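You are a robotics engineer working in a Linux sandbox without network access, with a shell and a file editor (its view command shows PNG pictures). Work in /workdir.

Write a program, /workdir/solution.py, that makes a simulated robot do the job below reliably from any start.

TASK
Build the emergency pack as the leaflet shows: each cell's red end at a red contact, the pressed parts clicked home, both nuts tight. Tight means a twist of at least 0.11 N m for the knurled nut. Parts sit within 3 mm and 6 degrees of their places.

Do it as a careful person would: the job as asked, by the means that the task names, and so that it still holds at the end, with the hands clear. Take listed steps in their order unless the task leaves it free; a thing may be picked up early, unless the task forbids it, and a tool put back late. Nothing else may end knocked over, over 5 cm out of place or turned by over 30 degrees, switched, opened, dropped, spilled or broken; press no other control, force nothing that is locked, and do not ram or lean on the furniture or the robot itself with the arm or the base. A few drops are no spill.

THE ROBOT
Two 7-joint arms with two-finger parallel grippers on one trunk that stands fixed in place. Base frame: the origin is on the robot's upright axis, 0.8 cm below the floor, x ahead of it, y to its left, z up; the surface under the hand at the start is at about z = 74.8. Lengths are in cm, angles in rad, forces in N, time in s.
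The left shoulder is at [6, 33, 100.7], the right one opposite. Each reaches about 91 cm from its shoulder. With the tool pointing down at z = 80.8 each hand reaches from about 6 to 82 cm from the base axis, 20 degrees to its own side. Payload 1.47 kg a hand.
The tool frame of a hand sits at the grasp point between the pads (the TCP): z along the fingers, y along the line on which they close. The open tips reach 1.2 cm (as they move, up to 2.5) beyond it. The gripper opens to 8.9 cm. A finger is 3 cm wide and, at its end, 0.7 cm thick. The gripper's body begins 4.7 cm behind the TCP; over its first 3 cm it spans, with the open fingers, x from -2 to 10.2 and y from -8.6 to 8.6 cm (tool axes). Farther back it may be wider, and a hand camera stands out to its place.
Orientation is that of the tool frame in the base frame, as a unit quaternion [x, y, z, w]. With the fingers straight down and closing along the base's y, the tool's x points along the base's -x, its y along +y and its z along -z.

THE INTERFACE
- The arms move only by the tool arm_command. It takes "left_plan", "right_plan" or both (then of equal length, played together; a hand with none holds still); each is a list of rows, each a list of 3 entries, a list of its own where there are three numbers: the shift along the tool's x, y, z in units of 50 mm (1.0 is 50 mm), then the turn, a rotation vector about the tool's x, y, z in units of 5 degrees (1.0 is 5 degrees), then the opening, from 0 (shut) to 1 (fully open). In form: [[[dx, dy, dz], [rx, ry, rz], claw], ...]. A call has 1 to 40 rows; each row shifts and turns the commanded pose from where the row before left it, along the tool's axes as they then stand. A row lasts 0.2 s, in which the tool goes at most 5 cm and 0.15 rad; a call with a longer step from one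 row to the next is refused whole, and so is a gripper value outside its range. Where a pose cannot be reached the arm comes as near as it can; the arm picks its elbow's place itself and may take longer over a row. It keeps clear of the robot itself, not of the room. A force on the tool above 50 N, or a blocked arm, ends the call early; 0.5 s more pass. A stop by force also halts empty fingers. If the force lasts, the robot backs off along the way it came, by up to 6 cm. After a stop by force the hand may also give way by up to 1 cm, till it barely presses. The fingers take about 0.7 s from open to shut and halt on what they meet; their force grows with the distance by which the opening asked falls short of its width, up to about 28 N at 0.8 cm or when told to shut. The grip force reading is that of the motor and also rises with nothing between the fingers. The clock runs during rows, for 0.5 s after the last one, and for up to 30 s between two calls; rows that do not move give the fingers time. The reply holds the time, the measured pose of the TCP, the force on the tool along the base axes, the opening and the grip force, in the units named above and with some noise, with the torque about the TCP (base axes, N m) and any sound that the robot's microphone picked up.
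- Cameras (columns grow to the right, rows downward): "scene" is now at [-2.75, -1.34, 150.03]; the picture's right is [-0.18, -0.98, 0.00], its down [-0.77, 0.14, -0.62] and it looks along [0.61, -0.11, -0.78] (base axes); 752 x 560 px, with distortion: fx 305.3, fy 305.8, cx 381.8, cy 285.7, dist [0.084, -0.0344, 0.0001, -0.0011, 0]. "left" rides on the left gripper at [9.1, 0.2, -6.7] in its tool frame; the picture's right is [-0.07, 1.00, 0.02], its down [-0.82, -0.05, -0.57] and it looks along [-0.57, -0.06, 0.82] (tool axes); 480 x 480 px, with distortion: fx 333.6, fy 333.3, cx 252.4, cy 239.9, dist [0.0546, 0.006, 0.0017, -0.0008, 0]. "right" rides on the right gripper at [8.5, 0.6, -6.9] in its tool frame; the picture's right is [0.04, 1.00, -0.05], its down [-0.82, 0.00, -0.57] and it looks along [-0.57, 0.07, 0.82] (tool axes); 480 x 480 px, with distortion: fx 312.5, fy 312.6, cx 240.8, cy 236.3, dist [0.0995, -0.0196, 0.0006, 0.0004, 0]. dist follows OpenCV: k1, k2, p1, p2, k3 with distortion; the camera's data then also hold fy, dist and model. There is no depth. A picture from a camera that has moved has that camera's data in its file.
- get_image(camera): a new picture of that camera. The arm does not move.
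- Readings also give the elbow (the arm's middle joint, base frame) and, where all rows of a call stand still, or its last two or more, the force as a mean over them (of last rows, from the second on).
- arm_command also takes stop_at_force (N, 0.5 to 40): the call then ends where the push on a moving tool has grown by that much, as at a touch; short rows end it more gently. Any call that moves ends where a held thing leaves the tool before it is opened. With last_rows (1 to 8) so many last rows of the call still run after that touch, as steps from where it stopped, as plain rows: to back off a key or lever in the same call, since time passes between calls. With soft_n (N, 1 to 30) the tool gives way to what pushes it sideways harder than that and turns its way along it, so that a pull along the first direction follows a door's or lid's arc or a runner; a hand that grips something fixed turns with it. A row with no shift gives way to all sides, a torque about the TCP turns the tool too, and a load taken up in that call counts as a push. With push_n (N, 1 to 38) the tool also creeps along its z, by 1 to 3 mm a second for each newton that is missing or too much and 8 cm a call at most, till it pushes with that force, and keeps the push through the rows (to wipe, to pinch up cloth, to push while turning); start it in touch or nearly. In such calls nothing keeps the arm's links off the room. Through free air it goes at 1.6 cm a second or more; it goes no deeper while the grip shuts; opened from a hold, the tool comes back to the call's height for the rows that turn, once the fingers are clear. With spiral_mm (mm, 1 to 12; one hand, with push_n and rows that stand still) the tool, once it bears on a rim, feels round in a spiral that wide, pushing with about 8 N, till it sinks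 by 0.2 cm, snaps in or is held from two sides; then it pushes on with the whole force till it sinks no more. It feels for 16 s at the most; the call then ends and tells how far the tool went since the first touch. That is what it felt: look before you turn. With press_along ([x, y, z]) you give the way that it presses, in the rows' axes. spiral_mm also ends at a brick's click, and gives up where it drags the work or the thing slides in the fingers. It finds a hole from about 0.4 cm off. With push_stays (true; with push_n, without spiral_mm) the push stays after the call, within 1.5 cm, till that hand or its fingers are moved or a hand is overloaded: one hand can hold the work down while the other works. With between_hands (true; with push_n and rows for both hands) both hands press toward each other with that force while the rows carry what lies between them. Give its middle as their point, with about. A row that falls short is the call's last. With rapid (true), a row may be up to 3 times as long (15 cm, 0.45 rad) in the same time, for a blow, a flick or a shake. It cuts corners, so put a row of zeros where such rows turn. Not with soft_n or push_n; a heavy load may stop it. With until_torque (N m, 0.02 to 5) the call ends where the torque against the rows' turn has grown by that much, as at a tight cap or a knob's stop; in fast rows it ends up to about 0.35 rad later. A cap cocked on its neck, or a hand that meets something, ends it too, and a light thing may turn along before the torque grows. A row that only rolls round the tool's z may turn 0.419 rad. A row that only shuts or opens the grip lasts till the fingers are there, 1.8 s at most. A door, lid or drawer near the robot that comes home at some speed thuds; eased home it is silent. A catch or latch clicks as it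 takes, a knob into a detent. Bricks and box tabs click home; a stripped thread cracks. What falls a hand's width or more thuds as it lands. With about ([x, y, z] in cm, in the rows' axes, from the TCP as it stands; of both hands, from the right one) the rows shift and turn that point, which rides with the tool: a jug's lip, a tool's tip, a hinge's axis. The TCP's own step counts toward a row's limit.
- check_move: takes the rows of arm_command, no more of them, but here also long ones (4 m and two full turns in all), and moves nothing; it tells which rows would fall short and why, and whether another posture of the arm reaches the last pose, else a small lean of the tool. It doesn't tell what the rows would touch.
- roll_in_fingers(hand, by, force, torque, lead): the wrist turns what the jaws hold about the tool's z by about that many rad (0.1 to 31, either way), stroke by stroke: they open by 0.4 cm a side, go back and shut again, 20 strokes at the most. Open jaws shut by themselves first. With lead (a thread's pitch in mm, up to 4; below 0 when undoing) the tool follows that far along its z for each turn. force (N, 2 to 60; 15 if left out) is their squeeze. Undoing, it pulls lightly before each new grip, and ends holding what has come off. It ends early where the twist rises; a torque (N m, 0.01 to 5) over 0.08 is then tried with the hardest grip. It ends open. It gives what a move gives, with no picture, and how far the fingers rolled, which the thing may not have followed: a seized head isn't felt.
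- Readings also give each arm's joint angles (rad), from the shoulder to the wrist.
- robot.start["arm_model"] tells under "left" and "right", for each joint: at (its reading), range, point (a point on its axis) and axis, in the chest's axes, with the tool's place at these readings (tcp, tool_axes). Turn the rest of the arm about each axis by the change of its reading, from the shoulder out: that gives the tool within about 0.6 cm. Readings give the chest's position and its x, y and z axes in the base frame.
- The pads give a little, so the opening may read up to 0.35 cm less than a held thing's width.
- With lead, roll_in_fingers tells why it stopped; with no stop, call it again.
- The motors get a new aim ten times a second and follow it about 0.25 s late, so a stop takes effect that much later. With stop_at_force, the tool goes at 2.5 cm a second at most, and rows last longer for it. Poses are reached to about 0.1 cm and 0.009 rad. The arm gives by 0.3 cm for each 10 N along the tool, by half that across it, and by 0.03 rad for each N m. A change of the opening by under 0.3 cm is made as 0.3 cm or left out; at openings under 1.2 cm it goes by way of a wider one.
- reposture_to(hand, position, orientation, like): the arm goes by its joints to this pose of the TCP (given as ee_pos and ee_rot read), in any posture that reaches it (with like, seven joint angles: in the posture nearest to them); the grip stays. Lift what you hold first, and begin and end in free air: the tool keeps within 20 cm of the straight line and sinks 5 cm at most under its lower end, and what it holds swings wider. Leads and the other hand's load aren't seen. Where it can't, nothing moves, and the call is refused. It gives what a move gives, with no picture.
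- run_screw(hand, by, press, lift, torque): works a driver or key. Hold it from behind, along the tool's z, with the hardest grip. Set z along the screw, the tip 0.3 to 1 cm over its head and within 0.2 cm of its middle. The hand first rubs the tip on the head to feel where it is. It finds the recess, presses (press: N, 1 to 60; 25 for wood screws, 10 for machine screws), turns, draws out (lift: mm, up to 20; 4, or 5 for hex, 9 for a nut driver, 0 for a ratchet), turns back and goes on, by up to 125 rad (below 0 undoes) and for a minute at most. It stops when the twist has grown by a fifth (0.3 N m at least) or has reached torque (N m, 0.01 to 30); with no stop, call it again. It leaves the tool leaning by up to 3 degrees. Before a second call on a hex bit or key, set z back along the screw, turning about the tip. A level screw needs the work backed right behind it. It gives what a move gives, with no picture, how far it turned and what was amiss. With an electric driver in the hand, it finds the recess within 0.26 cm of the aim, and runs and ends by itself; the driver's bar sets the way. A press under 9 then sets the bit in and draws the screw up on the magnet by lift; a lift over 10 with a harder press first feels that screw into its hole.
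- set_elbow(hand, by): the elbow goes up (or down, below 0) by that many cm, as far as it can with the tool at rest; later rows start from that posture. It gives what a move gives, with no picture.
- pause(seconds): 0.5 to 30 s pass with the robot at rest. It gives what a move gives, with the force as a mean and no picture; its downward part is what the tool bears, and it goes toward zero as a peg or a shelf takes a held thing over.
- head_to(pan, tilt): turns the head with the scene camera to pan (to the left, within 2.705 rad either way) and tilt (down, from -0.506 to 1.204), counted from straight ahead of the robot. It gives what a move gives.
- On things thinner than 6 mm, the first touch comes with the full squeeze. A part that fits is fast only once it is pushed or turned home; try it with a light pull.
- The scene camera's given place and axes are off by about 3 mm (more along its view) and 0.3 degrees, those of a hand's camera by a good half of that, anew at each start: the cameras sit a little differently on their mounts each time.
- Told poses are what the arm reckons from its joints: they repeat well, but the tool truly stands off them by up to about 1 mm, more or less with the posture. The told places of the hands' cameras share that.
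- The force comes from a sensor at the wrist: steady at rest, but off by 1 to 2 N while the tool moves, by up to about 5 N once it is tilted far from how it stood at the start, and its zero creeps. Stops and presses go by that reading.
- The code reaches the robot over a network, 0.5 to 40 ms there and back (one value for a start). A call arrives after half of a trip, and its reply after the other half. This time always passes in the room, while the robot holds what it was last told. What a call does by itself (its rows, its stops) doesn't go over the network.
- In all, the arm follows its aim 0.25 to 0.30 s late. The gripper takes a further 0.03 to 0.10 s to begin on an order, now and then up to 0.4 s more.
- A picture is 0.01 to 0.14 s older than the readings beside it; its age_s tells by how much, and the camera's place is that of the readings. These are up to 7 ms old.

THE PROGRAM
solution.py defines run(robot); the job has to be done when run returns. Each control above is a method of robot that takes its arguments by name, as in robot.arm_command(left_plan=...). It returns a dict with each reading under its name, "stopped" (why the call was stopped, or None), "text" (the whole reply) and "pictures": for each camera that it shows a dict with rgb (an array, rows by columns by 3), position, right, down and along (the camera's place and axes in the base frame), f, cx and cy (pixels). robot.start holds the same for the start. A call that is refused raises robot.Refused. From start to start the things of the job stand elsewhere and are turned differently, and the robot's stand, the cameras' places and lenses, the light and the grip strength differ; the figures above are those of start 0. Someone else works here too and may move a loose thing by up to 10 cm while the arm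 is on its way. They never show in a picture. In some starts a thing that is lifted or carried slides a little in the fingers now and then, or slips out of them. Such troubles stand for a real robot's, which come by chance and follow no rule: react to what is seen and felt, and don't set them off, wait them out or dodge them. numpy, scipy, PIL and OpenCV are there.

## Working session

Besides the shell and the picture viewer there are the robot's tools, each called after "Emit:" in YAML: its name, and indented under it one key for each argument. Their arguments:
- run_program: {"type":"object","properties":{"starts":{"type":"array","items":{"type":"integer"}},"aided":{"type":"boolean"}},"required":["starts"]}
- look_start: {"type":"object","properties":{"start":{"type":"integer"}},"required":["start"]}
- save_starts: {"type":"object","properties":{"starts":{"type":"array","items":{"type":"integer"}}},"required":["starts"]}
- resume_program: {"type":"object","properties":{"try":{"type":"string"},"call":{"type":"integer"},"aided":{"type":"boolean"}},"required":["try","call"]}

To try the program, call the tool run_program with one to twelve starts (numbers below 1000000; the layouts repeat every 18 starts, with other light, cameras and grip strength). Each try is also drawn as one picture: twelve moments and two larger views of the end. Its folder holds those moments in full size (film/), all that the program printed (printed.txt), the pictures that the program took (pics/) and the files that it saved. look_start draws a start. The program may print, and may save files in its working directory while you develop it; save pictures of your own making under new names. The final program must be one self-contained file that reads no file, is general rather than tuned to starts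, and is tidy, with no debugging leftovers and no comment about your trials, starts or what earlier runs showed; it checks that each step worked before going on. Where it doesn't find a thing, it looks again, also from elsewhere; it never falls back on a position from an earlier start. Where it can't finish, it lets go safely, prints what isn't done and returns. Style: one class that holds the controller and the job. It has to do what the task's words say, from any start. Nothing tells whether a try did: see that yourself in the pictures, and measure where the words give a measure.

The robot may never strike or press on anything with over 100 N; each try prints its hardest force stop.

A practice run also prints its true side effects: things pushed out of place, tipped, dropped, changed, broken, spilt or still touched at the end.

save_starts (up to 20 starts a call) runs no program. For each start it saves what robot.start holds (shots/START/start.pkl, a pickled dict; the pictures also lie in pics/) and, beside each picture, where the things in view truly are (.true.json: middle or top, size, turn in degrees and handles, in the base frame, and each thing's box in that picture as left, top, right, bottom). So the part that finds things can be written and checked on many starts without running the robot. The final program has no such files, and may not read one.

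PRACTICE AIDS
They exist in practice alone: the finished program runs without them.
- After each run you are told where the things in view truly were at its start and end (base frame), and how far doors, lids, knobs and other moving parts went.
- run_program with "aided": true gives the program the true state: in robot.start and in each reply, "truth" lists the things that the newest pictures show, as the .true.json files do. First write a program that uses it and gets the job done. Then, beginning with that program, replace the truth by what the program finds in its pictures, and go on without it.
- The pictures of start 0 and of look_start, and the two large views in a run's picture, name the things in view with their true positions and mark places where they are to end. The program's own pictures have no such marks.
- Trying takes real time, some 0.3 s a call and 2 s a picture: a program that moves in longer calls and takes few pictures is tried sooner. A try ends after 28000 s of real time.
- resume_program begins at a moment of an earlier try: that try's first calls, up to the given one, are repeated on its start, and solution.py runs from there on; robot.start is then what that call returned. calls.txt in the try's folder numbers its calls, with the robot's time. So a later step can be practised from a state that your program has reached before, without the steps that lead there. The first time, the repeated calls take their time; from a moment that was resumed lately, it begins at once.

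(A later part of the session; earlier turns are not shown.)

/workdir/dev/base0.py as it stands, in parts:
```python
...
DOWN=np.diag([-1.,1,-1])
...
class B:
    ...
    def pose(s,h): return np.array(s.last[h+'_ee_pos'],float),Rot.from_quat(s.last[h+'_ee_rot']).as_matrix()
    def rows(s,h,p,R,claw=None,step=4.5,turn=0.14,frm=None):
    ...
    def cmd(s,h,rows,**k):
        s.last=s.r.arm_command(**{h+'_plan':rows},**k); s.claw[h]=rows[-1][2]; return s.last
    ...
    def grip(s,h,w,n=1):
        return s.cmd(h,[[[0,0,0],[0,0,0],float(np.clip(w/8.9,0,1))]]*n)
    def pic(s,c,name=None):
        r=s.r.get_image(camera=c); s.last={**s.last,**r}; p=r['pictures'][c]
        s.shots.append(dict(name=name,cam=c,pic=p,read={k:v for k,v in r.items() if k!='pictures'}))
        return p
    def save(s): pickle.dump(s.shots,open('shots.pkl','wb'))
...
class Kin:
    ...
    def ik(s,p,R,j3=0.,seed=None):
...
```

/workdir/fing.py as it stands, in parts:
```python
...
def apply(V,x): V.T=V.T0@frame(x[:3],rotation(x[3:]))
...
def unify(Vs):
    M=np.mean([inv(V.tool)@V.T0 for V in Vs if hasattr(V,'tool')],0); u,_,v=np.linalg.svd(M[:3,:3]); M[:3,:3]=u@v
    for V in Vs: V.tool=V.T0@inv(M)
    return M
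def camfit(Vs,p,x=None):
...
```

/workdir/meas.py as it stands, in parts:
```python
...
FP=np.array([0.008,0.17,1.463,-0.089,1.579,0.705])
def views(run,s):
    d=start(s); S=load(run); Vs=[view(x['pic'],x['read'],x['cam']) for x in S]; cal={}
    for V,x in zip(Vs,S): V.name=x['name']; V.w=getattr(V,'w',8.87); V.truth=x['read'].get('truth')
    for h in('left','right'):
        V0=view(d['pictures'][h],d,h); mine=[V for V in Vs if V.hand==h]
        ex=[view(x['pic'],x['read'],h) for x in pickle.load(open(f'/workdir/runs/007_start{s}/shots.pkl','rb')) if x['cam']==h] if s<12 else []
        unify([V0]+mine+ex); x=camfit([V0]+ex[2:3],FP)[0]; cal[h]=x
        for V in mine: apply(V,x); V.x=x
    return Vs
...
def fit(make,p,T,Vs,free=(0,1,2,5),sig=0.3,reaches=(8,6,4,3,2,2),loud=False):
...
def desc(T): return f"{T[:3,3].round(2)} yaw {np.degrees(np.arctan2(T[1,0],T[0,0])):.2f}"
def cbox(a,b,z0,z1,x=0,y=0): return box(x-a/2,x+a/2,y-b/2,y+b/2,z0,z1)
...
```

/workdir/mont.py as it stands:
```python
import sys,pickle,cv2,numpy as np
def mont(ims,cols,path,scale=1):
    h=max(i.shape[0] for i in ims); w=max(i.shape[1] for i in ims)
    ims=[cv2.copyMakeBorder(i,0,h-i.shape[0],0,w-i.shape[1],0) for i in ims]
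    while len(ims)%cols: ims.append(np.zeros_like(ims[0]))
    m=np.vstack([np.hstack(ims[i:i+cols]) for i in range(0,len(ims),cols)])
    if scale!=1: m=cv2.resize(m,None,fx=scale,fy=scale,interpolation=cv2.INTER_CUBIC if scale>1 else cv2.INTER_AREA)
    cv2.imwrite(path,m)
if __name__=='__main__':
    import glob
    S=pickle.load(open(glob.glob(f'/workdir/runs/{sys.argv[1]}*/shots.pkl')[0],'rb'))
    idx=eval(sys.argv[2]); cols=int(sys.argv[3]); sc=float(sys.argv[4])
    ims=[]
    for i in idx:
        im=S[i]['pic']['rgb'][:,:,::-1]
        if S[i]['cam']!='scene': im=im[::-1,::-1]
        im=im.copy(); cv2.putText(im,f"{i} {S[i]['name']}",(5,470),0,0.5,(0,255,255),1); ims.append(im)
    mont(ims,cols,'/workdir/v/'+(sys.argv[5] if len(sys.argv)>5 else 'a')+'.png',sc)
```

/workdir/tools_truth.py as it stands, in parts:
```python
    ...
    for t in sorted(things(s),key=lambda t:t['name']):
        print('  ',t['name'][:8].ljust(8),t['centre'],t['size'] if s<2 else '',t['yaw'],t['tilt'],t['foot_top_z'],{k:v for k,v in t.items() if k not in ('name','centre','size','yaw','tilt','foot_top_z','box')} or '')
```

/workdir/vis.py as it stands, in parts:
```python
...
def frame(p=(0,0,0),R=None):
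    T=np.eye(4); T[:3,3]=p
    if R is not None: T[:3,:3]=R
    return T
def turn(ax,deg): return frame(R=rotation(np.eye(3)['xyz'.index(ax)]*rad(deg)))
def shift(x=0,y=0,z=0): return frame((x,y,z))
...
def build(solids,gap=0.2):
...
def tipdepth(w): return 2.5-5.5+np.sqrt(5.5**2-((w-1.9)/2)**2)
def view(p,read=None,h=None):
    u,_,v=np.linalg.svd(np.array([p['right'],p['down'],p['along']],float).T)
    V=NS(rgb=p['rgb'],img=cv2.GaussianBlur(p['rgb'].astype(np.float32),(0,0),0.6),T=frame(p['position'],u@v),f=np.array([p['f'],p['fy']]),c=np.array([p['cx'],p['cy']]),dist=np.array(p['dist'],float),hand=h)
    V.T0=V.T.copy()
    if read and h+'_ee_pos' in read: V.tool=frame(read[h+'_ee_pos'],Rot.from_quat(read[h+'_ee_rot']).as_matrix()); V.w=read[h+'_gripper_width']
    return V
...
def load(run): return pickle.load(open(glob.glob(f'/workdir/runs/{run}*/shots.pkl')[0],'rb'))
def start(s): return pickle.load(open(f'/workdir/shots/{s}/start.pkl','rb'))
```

View /workdir/v/a.png

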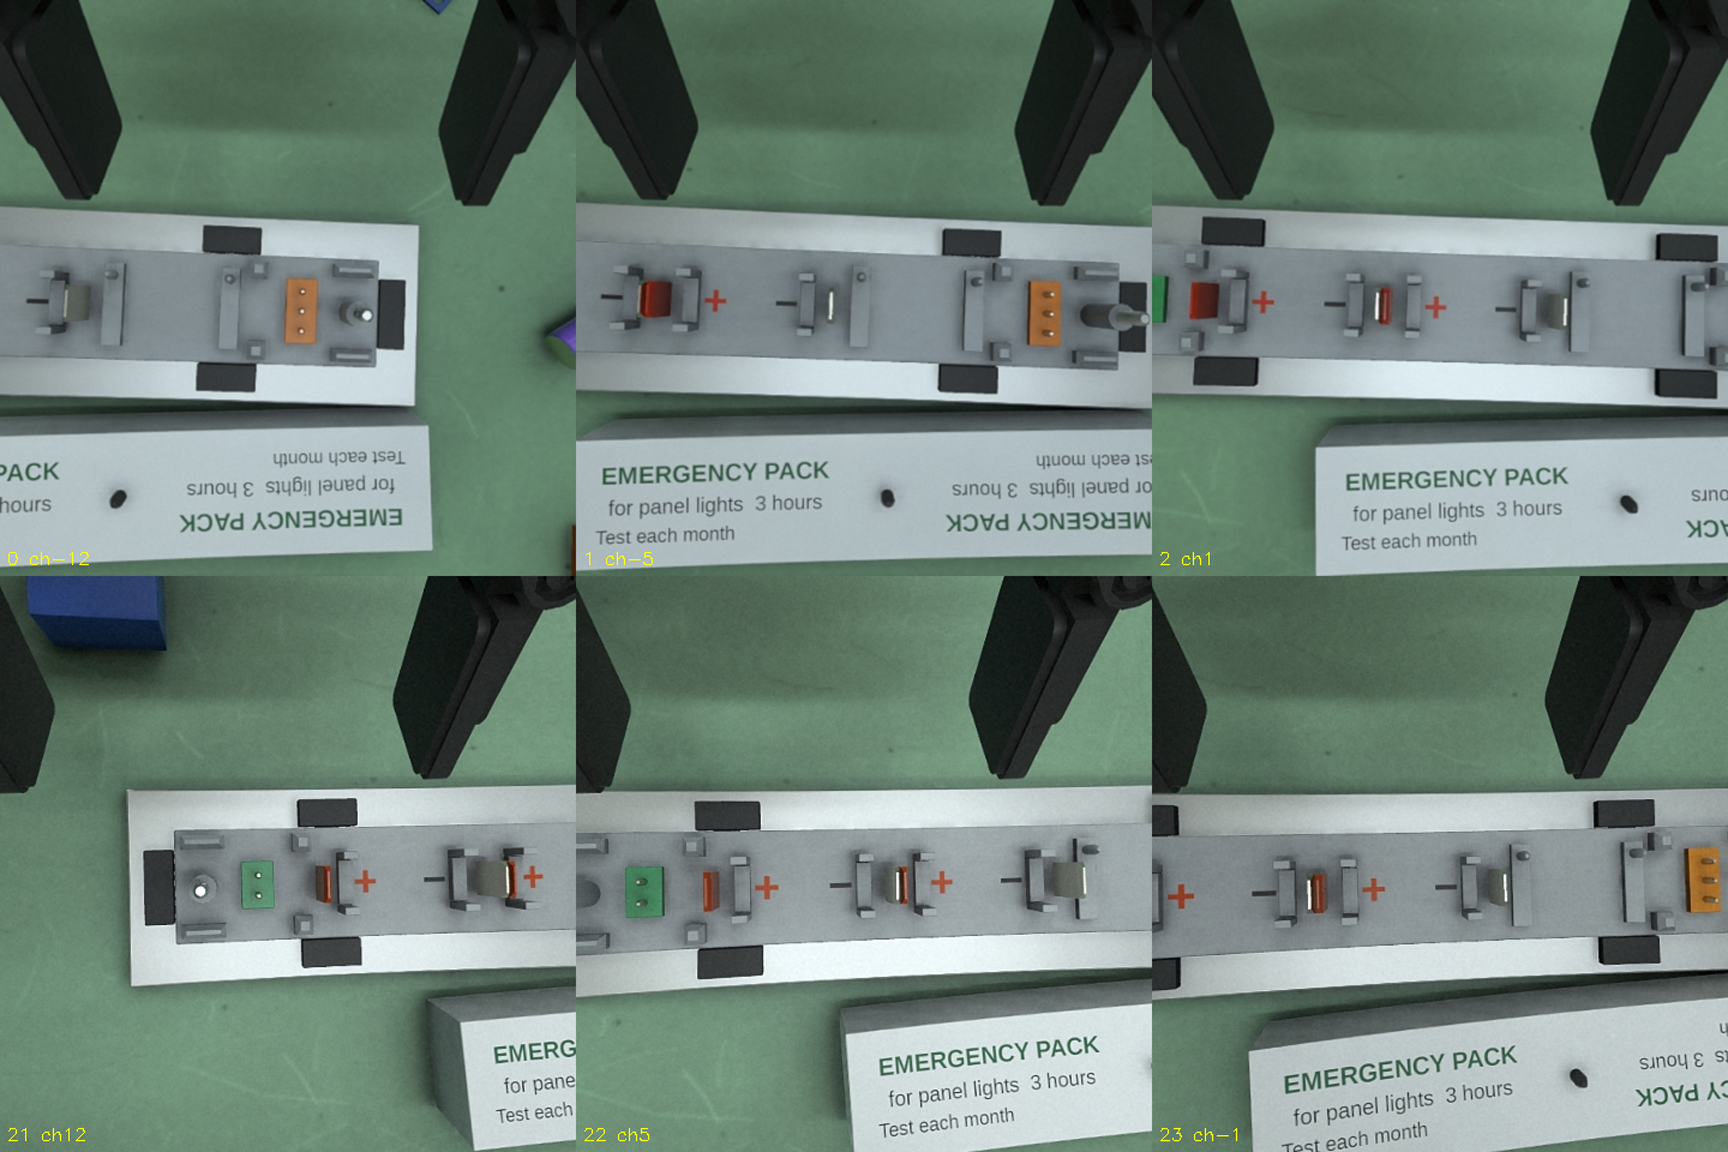

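```bash
cd /workdir && cat > dev/x0.py <<'E'
import sys; sys.path.insert(0,'/workdir'); sys.path.insert(0,'/workdir/dev')
from base0 import *
from meas import *
def along_x(s): return s[...,[2,0,1]]
def chassis():
    s=[cbox(35.7,7.8,-.6,0),cbox(32.18,4.58,0,.31),cbox(1.32,2.72,.31,.5,-12.8),cbox(1.32,1.92,.31,.5,12.8)]
    for a in (1,-1):
        s+=[cbox(2.5,1.16,0,.3,9.75*a,2.9*b) for b in (1,-1)]+[cbox(1.17,2.98,0,.3,16.7*a),rod(14.9*a,0,.5,.31,2.53),rod(14.9*a,0,.24,2.53,4.0)]
    return s
SH=dict(chassis=chassis(),
 board=[cbox(5.8,3.4,0,0.16),cbox(1.87,2.15,0.16,1.6,-0.76,0.19),rod(-2.4,1.0,0.29,0.16,0.89)],
 fuse=[cbox(1,2,0,1.5)],cell=[along_x(rod(0,0.9,0.9,-3.25,3.1))],mains=[cbox(1.3,2.7,0,1.5)],lamp=[cbox(1.3,1.9,0,1.5)],
 hood=[cbox(23.2,4.6,0,2.95),rod(0,0,.23,2.95,3.7)],button=[rod(0,0,.78,0,1.2)],cover=[cbox(4.38,4.58,0,2.38),rod(1,0,.33,2.38,2.385)],nut=[rod(0,0,.63,0,1),rod(0,0,1.12,1,2.22)])
M={k:build(v) for k,v in SH.items()}
NAME=dict(chassis='pack chassis',board='charger board',fuse='plug-in fuse',cell='battery cell',mains='mains terminal',lamp='lamp terminal',hood='long hood',button='test button',cover='end cover',nut='knurled nut')
D=frame(R=DOWN)
STILL=[[0,0,0],[0,0,0]]
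class X(B):
    def __init__(s,robot,st=7):
        super().__init__(robot); d=start(st); s.K={h:Kin(d,h) for h in('left','right')}; s.x={}; s.mount={}
        for h in('left','right'):
            V=view(d['pictures'][h],d,h); ex=[view(x['pic'],x['read'],h) for x in pickle.load(open(f'/workdir/runs/007_start{st}/shots.pkl','rb')) if x['cam']==h]
            s.mount[h]=unify([V]+ex); s.x[h]=camfit([V]+ex[2:3],FP)[0]
    def T(s,h): return frame(*s.pose(h))
    def tell(s,h,what):
        r=s.last; print(f"[{what}] t={r['t']} p={r[h+'_ee_pos']} F={r[h+'_wrist_force']} M={r[h+'_moment']} w={r[h+'_gripper_width']} g={r[h+'_finger_force']} |",' / '.join(l for l in r['text'].split('\n') if not l.startswith(('left_','right_','chest','head pan','t:'))))
    def go(s,h,T):
        q,n=s.K[h].ik(T[:3,3],T[:3,:3])
        try: s.last=s.r.reposture_to(hand=h,position=T[:3,3].tolist(),orientation=Rot.from_matrix(T[:3,:3]).as_quat().tolist(),like=q.tolist())
        except s.r.Refused as e: print('refused',h,desc(T),q,n,e); raise
        if s.last['stopped']: print(s.last['stopped'])
    def to(s,h,T,w=None,step=4.5,still=2,fine=False,**k):
        c=s.claw[h] if w is None else min(1,w/8.9)
        s.cmd(h,s.rows(h,T[:3,3],T[:3,:3],c,step)+[STILL+[c]]*still,**k)
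        if s.last['stopped']: s.tell(h,'stop')
        elif fine: s.to(h,T)
    def up(s,h,z=90):
        T=s.T(h); T[2,3]=max(z,T[2,3]); s.to(h,T,still=0)
    def over(s,h,T,z=90,w=None):
        s.up(h,z); U=T.copy(); U[2,3]=max(z,T[2,3]); s.go(h,U); s.to(h,T,w,still=3)
    def see(s,h,name):
        rd=dict(s.last); p=s.pic(h,name); tr=s.last.get('truth'); s.shots[-1]['read']=dict(rd,pictures=None,truth=tr)
        V=view(p,rd,h); V.tool=V.T0@inv(s.mount[h]); apply(V,s.x[h]); V.truth=tr; s.save(); return V
    def true(s,V,k,near):
        ts=[t for t in V.truth if t['name']==NAME[k]]
        if not ts: print('   no truth for',k); return None
        t=min(ts,key=lambda t:np.hypot(*(np.array(t['centre'][:2])-near[:2]))); print('   truth',{a:b for a,b in t.items() if a not in('box','size')})
        return shift(*t['centre'][:2],t['foot_top_z'][0])@turn('z',t['yaw'])
    def find(s,h,k,near,yaw,z=8):
        Vs=[]
        for dy in (-3,3):
            T=shift(near[0],near[1],74.8+z+2)@turn('z',yaw)@D@shift(0,dy,0)
            s.over(h,T,w=8.9) if not Vs else s.to(h,T,still=3)
            Vs.append(s.see(h,'find '+k))
        T=s.true(Vs[0],k,np.array(near))
        if k=='chassis': T=s.C0
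        T=fit(lambda p:SH[k],[],T,Vs,reaches=(5,4,3,2,2),loud=True)[1]; print('   fit',k,desc(T)); return T
    def pick(s,h,G,w):
        s.over(h,shift(z=4)@G,z=G[2,3]+6,w=w+2); s.to(h,G,step=2,fine=True); s.tell(h,'at'); s.grip(h,0); s.tell(h,'shut'); s.to(h,shift(z=6)@G,step=2,still=3); s.tell(h,'lift'); return s.see(h,'held')
    def put(s,h,k,S,G,w,push=25,**kw):
        U=S@G; print('== put',k,'tool target',desc(U))
        s.over(h,shift(z=3)@U); V=s.see(h,'over '+k); s.true(V,k,S[:3,3])
        P=fit(lambda p:SH[k],[],V.tool@inv(G),[V],reaches=(6,4,3,2,2),loud=True)[1]; print('   in hand error',desc(inv(V.tool@inv(G))@P))
        s.to(h,shift(z=1.8)@U,fine=True); s.tell(h,'above')
        s.to(h,shift(z=-.3)@U,step=0.1,still=0,stop_at_force=3); s.true(s.see(h,'touch '+k),k,S[:3,3])
        if push:
            s.cmd(h,[STILL+[0]]*8,push_n=push,**kw); s.tell(h,'push'); s.true(s.see(h,'pushed '+k),k,S[:3,3])
        s.grip(h,w+1.2); s.tell(h,'open'); s.to(h,shift(z=7)@U,step=2,still=3); s.tell(h,'away'); s.true(s.see(h,'done '+k),k,S[:3,3])
    C0=shift(60.6,-2,75.4)@turn('z',-88)
def gr(x,y,tip,w,yaw=0): return shift(x,y,tip+tipdepth(w))@turn('z',yaw)@D
def flat(T,z): T=T.copy(); T[2,3]=z; return T
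E
cat > dev/e6.py <<'E'
def run(robot):
    b=X(robot); R,L='right','left'
    b.go(R,shift(50,-30,100)@turn('z',-60)@D); b.go(L,shift(50,38,100)@turn('z',60)@D)
    C=flat(b.find(R,'chassis',(60.4,5),92),75.4)
    P=flat(b.find(R,'board',(73.2,-29.6),213),74.8); G=gr(-.4,.19,.45,2.15,180)
    b.pick(R,P@G,2.15); b.put(R,'board',C@shift(-7.4,0,.6),G,2.15)
    b.over(R,shift(50,-30,100)@turn('z',120)@D)
    C=flat(b.find(L,'chassis',(60.6,-4),-88),75.4)
    P=flat(b.find(L,'cell',(53.2,20.6),46),74.8); G=gr(0,0,.3,1.8,0)
    b.pick(L,P@G,1.8); b.put(L,'cell',C@shift(-.33,0,.65),G,1.8,push=35)
    P=flat(b.find(L,'cell',(68.5,32.9),92),75.3); G=gr(0,0,.3,1.8,0)
    b.pick(L,P@G,1.8); b.put(L,'cell',C@shift(6.75,0,.65),G,1.8,push=35,spiral_mm=3)
E
cat dev/x0.py dev/e6.py > solution.py; python3 -c "import solution"
```

```text
(no output)
```

Emit:
run_program:
  starts: [7]
  aided: true

```text
start 7: the program ran to its end; ended at 138 s after 98 calls; force stops 0; side effects: none; picture: runs/009_start7/film.png
truly, at the start (base frame, cm): end cover middle [56.3, 33.6, 76.0], turned -51.0 degrees; end cover middle [62.8, -36.3, 76.0], turned -118.0 degrees; charger board middle [73.2, -29.6, 75.6], turned 33.0 degrees; plug-in fuse middle [42.2, -31.0, 75.3], turned -62.0 degrees; battery cell middle [53.2, 20.6, 75.7], turned 46.0 degrees; battery cell middle [68.5, 32.9, 76.2], turned 92.0 degrees; mains terminal middle [73.6, -17.8, 75.6], turned -1.0 degrees; lamp terminal middle [43.1, 16.9, 75.6], turned 117.0 degrees; long hood middle [70.4, 9.0, 76.7], turned 93.0 degrees; test button middle [43.9, -15.5, 75.4], turned 167.0 degrees; knurled nut middle [69.5, 24.2, 75.9], turned -125.0 degrees; knurled nut middle [71.4, -9.6, 75.9], turned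 55.0 degrees; pack chassis middle [60.6, -2.0, 77.4], turned -88.0 degrees
truly, at the end (base frame, cm): end cover middle [56.3, 33.6, 76.0], turned -51.0 degrees; end cover middle [62.8, -36.3, 76.0], turned -118.0 degrees; charger board middle [60.3, 5.4, 77.2], turned -87.0 degrees; plug-in fuse middle [42.2, -31.0, 75.3], turned -62.0 degrees; battery cell middle [60.7, -1.6, 77.8], turned -87.0 degrees; battery cell middle [61.0, -8.8, 77.2], turned -88.0 degrees; mains terminal middle [73.6, -17.8, 75.6], turned -1.0 degrees; lamp terminal middle [43.1, 16.9, 75.6], turned 117.0 degrees; long hood middle [70.4, 9.0, 76.7], turned 93.0 degrees; test button middle [43.9, -15.5, 75.4], turned 167.0 degrees; knurled nut middle [69.5, 24.2, 75.9], turned -125.0 degrees; knurled nut middle [71.4, -9.6, 75.9], turned 55.0 degrees; pack chassis middle [60.7, -2.0, 77.4], turned -88.0 degrees; leaflet middle [90.3, -6.6, 88.1], turned -78.0 degrees
ttery cell', 'centre': [60.7, -1.6, 77.8], 'yaw': -87.0, 'tilt': 13, 'foot_top_z': [76.2, 79.4]}
   truth {'name': 'battery cell', 'centre': [68.5, 32.9, 76.2], 'yaw': 92.0, 'tilt': 0, 'foot_top_z': [75.3, 77.1]}
[(0.22, 0.91), (0.21, 0.95)]
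   fit cell [68.46 32.93 75.3 ] yaw 92.62
[at] t=112.3 p=[68.54, 32.91, 78.1] F=[-0.2, 0.3, 0.4] M=[-0.06, -0.02, 0.0] w=3.8 g=0.0 | left joints allow a turn about the tool's z of: [1.92, -5.061]
[shut] t=113.4 p=[68.53, 32.91, 78.09] F=[-0.4, 0.6, 0.3] M=[-0.1, 0.03, -0.02] w=1.76 g=28.0 | left joints allow a turn about the tool's z of: [1.92, -5.061]
[lift] t=115.4 p=[68.39, 32.92, 84.11] F=[0.0, 0.6, -0.1] M=[-0.09, 0.0, 0.0] w=1.76 g=27.9 | left joints allow a turn about the tool's z of: [1.92, -5.061]
== put cell tool target [60.91 -8.74 78.85] yaw 92.40
   truth {'name': 'battery cell', 'centre': [60.9, -8.7, 80.0], 'yaw': -87.0, 'tilt': 3, 'foot_top_z': [79.0, 80.9]}
[(0.28, 0.61)]
   in hand error [-0.04 -0.    0.06] yaw 0.09
[above] t=125.1 p=[60.96, -8.78, 80.64] F=[0.2, 0.3, -0.2] M=[-0.06, 0.03, 0.0] w=1.76 g=27.3 | left joints allow a turn about the tool's z of: [5.585, -0.873]
[stop] t=128.0 p=[60.97, -8.77, 79.75] F=[0.3, 0.5, 0.9] M=[-0.09, 0.05, 0.01] w=1.76 g=28.1 | left joints allow a turn about the tool's z of: [5.585, -0.873] / stopped in row 12 (left hand): the force on the tool changed by as much as was asked; the commanded pose now lies on the row's line, as far along as the tool got
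   truth {'name': 'battery cell', 'centre': [61.0, -8.8, 77.9], 'yaw': -88.0, 'tilt': 3, 'foot_top_z': [77.0, 78.9]}
[push] t=135.4 p=[60.91, -8.77, 79.01] F=[-0.8, 0.9, 1.7] M=[-0.02, 0.05, 0.04] w=1.76 g=28.3 | left joints allow a turn about the tool's z of: [5.585, -0.873] / the left tool went since the first touch: [-0.07, 0.03, -0.66] / heard: snap / stopped in row 8 (left hand): it sank and bears again, or is held from two sides; the commanded pose is now the measured one
   truth {'name': 'battery cell', 'centre': [60.9, -8.8, 77.2], 'yaw': -88.0, 'tilt': 2, 'foot_top_z': [76.3, 78.1]}
[open] t=136.4 p=[60.99, -8.75, 78.97] F=[0.0, 0.5, 0.4] M=[-0.08, 0.01, 0.0] w=2.96 g=0.1 | left joints allow a turn about the tool's z of: [5.585, -0.873]
[away] t=138.3 p=[60.97, -8.76, 85.87] F=[0.2, 0.5, 0.3] M=[-0.09, 0.02, 0.0] w=2.96 g=0.0 | left joints allow a turn about the tool's z of: [5.585, -0.873]
   truth {'name': 'battery cell', 'centre': [61.0, -8.8, 77.2], 'yaw': -88.0, 'tilt': 2, 'foot_top_z': [76.3, 78.1]}
```

```bash
cd /workdir && sed -i "s/('left_','right_','chest','head pan','t:')/('left_','right_','chest','head pan','t:','left joints','right joints')/" dev/x0.py; sed -E "s/(left|right) joints allow[^]]*\]//" runs/009_start7/printed.txt | head -52; python3 - <<'E'
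import pickle
S=pickle.load(open(f'/workdir/runs/009_start7/shots.pkl','rb'))
print([(i,s['name']) for i,s in enumerate(S)])
E
python3 mont.py 009 "[5,6,7,8,14,15,16,17,21,22,23,24]" 4 1
```

```text
   truth {'name': 'pack chassis', 'centre': [60.6, -2.0, 77.4], 'yaw': -88.0, 'tilt': 0, 'foot_top_z': [75.4, 79.4]}
[(0.27, 0.74), (0.29, 0.71)]
   fit chassis [60.64 -2.07 75.53] yaw -87.56
   truth {'name': 'charger board', 'centre': [73.2, -29.6, 75.6], 'yaw': 33.0, 'tilt': 0, 'foot_top_z': [74.8, 76.5]}
[(0.26, 0.82), (0.28, 0.85)]
   fit board [ 73.22 -29.54  74.77] yaw 32.95
[at] t=26.5 p=[72.81, -29.57, 77.79] F=[0.1, 0.1, 0.2] M=[-0.03, 0.01, 0.0] w=4.12 g=0.1 | 
[shut] t=27.4 p=[72.81, -29.58, 77.79] F=[0.0, 0.2, 0.2] M=[-0.04, -0.01, -0.01] w=2.21 g=27.8 | 
[lift] t=29.1 p=[72.7, -29.6, 83.68] F=[0.1, 0.2, 0.0] M=[-0.03, 0.01, 0.0] w=2.21 g=27.9 | 
== put board tool target [60.5   5.73 78.95] yaw -87.56
   truth {'name': 'charger board', 'centre': [60.3, 5.4, 79.8], 'yaw': -88.0, 'tilt': 0, 'foot_top_z': [78.9, 80.6]}
[(0.2, 0.85)]
   in hand error [-0.03 -0.   -0.01] yaw 0.12
[above] t=37.6 p=[60.5, 5.8, 80.74] F=[0.1, 0.4, -0.3] M=[-0.05, 0.01, 0.0] w=2.21 g=27.4 | 
[stop] t=41.6 p=[60.55, 5.77, 79.3] F=[0.0, 0.3, 0.5] M=[-0.05, 0.01, -0.01] w=2.21 g=28.1 |  / stopped in row 17 (right hand): the force on the tool changed by as much as was asked; the commanded pose now lies on the row's line, as far along as the tool got
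   truth {'name': 'charger board', 'centre': [60.3, 5.5, 77.2], 'yaw': -88.0, 'tilt': 0, 'foot_top_z': [76.3, 78.0]}
[push] t=43.7 p=[60.6, 5.78, 79.27] F=[-10.9, -8.4, 24.9] M=[-0.3, 0.4, 0.06] w=2.21 g=28.3 | 
   truth {'name': 'charger board', 'centre': [60.4, 5.5, 77.1], 'yaw': -88.0, 'tilt': 0, 'foot_top_z': [76.3, 78.0]}
[open] t=45.0 p=[60.67, 5.78, 79.21] F=[0.1, 0.1, 0.1] M=[-0.01, 0.02, -0.01] w=3.28 g=0.1 | 
[away] t=47.0 p=[60.29, 5.7, 84.26] F=[-0.1, 0.3, 0.1] M=[-0.05, -0.02, -0.01] w=3.28 g=0.0 | 
   truth {'name': 'charger board', 'centre': [60.4, 5.5, 77.2], 'yaw': -88.0, 'tilt': 0, 'foot_top_z': [76.3, 78.0]}
   truth {'name': 'pack chassis', 'centre': [60.7, -2.0, 77.4], 'yaw': -88.0, 'tilt': 0, 'foot_top_z': [75.4, 79.4]}
[(0.32, 0.53), (0.35, 0.59)]
   fit chassis [60.63 -2.   75.49] yaw -87.60
   truth {'name': 'battery cell', 'centre': [53.2, 20.6, 75.7], 'yaw': 46.0, 'tilt': 0, 'foot_top_z': [74.8, 76.6]}
[(0.21, 0.88), (0.25, 0.9)]
   fit cell [53.12 20.61 74.88] yaw 45.80
[at] t=77.4 p=[53.05, 20.61, 77.59] F=[0.0, 0.6, 0.1] M=[-0.09, 0.01, 0.0] w=3.84 g=0.1 | 
[shut] t=78.6 p=[53.05, 20.61, 77.59] F=[0.0, 0.4, 0.1] M=[-0.08, -0.03, -0.01] w=1.76 g=27.4 | 
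[lift] t=80.5 p=[53.14, 20.61, 83.62] F=[0.1, 0.2, -0.2] M=[-0.03, 0.02, 0.0] w=1.76 g=27.7 | 
== put cell tool target [60.61 -1.67 78.85] yaw 92.40
   truth {'name': 'battery cell', 'centre': [60.6, -1.7, 80.0], 'yaw': -88.0, 'tilt': 0, 'foot_top_z': [79.1, 80.9]}
[(0.23, 0.76)]
   in hand error [-0.01  0.    0.07] yaw -0.00
[above] t=90.7 p=[60.53, -1.66, 80.66] F=[0.0, 0.6, -0.4] M=[-0.09, 0.0, 0.0] w=1.76 g=28.1 | 
[stop] t=92.1 p=[60.58, -1.7, 80.56] F=[-0.1, 0.5, 0.7] M=[-0.08, 0.0, 0.0] w=1.76 g=27.9 |  / stopped in row 4 (left hand): the force on the tool changed by as much as was asked; the commanded pose now lies on the row's line, as far along as the tool got
   truth {'name': 'battery cell', 'centre': [60.6, -1.8, 78.7], 'yaw': -88.0, 'tilt': 0, 'foot_top_z': [77.8, 79.6]}
[push] t=94.3 p=[60.7, -1.77, 78.94] F=[-14.9, 9.4, 29.9] M=[0.1, 0.26, 0.22] w=1.76 g=28.1 | 
   truth {'name': 'battery cell', 'centre': [60.7, -1.6, 77.8], 'yaw': -87.0, 'tilt': 13, 'foot_top_z': [76.2, 79.4]}
[open] t=96.1 p=[60.68, -1.75, 78.93] F=[-0.2, 0.6, 0.3] M=[-0.1, -0.02, 0.0] w=3.04 g=0.0 | 
[away] t=98.0 p=[60.56, -1.58, 83.88] F=[0.0, 0.3, 0.3] M=[-0.05, -0.01, 0.0] w=3.04 g=0.1 | 
   truth {'name': 'battery cell', 'centre': [60.7, -1.6, 77.8], 'yaw': -87.0, 'tilt': 13, 'foot_top_z': [76.2, 79.4]}
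   truth {'name': 'battery cell', 'centre': [68.5, 32.9, 76.2], 'yaw': 92.0, 'tilt': 0, 'foot_top_z': [75.3, 77.1]}
[(0.22, 0.91), (0.21, 0.95)]
   fit cell [68.46 32.93 75.3 ] yaw 92.62
[at] t=112.3 p=[68.54, 32.91, 78.1] F=[-0.2, 0.3, 0.4] M=[-0.06, -0.02, 0.0] w=3.8 g=0.0 | 
[shut] t=113.4 p=[68.53, 32.91, 78.09] F=[-0.4, 0.6, 0.3] M=[-0.1, 0.03, -0.02] w=1.76 g=28.0 | 
[lift] t=115.4 p=[68.39, 32.92, 84.11] F=[0.0, 0.6, -0.1] M=[-0.09, 0.0, 0.0] w=1.76 g=27.9 | 
== put cell tool target [60.91 -8.74 78.85] yaw 92.40
   truth {'name': 'battery cell', 'centre': [60.9, -8.7, 80.0], 'yaw': -87.0, 'tilt': 3, 'foot_top_z': [79.0, 80.9]}
[(0.28, 0.61)]
   in hand error [-0.04 -0.    0.06] yaw 0.09
[(0, 'find chassis'), (1, 'find chassis'), (2, 'find board'), (3, 'find board'), (4, 'held'), (5, 'over board'), (6, 'touch board'), (7, 'pushed board'), (8, 'done board'), (9, 'find chassis'), (10, 'find chassis'), (11, 'find cell'), (12, 'find cell'), (13, 'held'), (14, 'over cell'), (15, 'touch cell'), (16, 'pushed cell'), (17, 'done cell'), (18, 'find cell'), (19, 'find cell'), (20, 'held'), (21, 'over cell'), (22, 'touch cell'), (23, 'pushed cell'), (24, 'done cell')]
```

View /workdir/v/a.png

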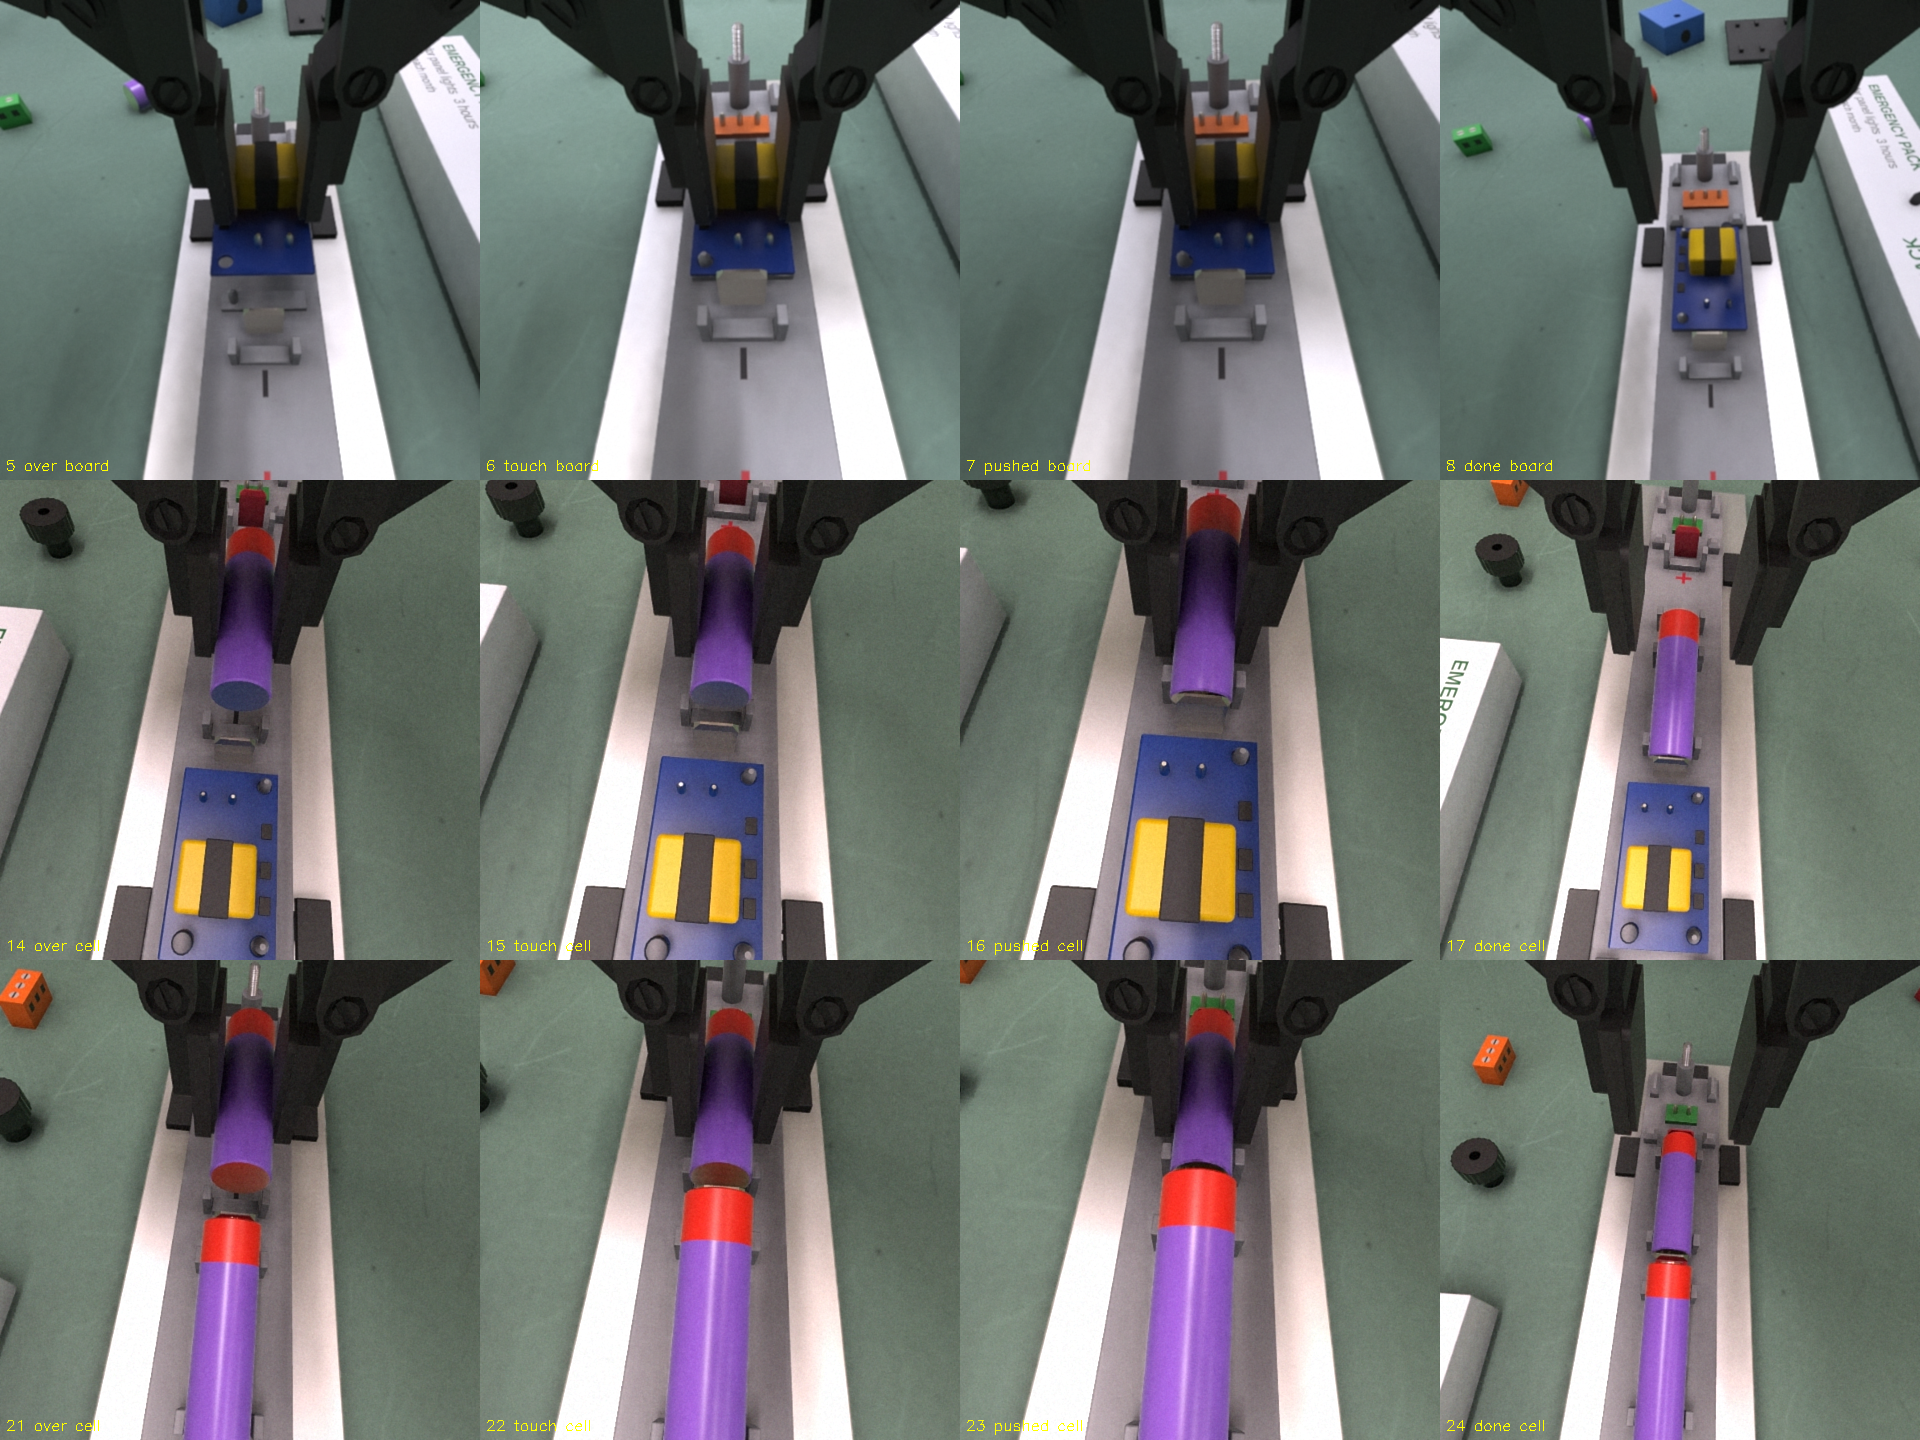

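```bash
cd /workdir && python3 - <<'E'
import pickle,cv2
from mont import mont
S=pickle.load(open('runs/005_start1/shots.pkl','rb'))
mont([S[i]['pic']['rgb'][:,:,::-1][::-1,::-1].copy() for i in range(6)],3,'v/a.png',1.35)
E
```

```text
(no output)
```

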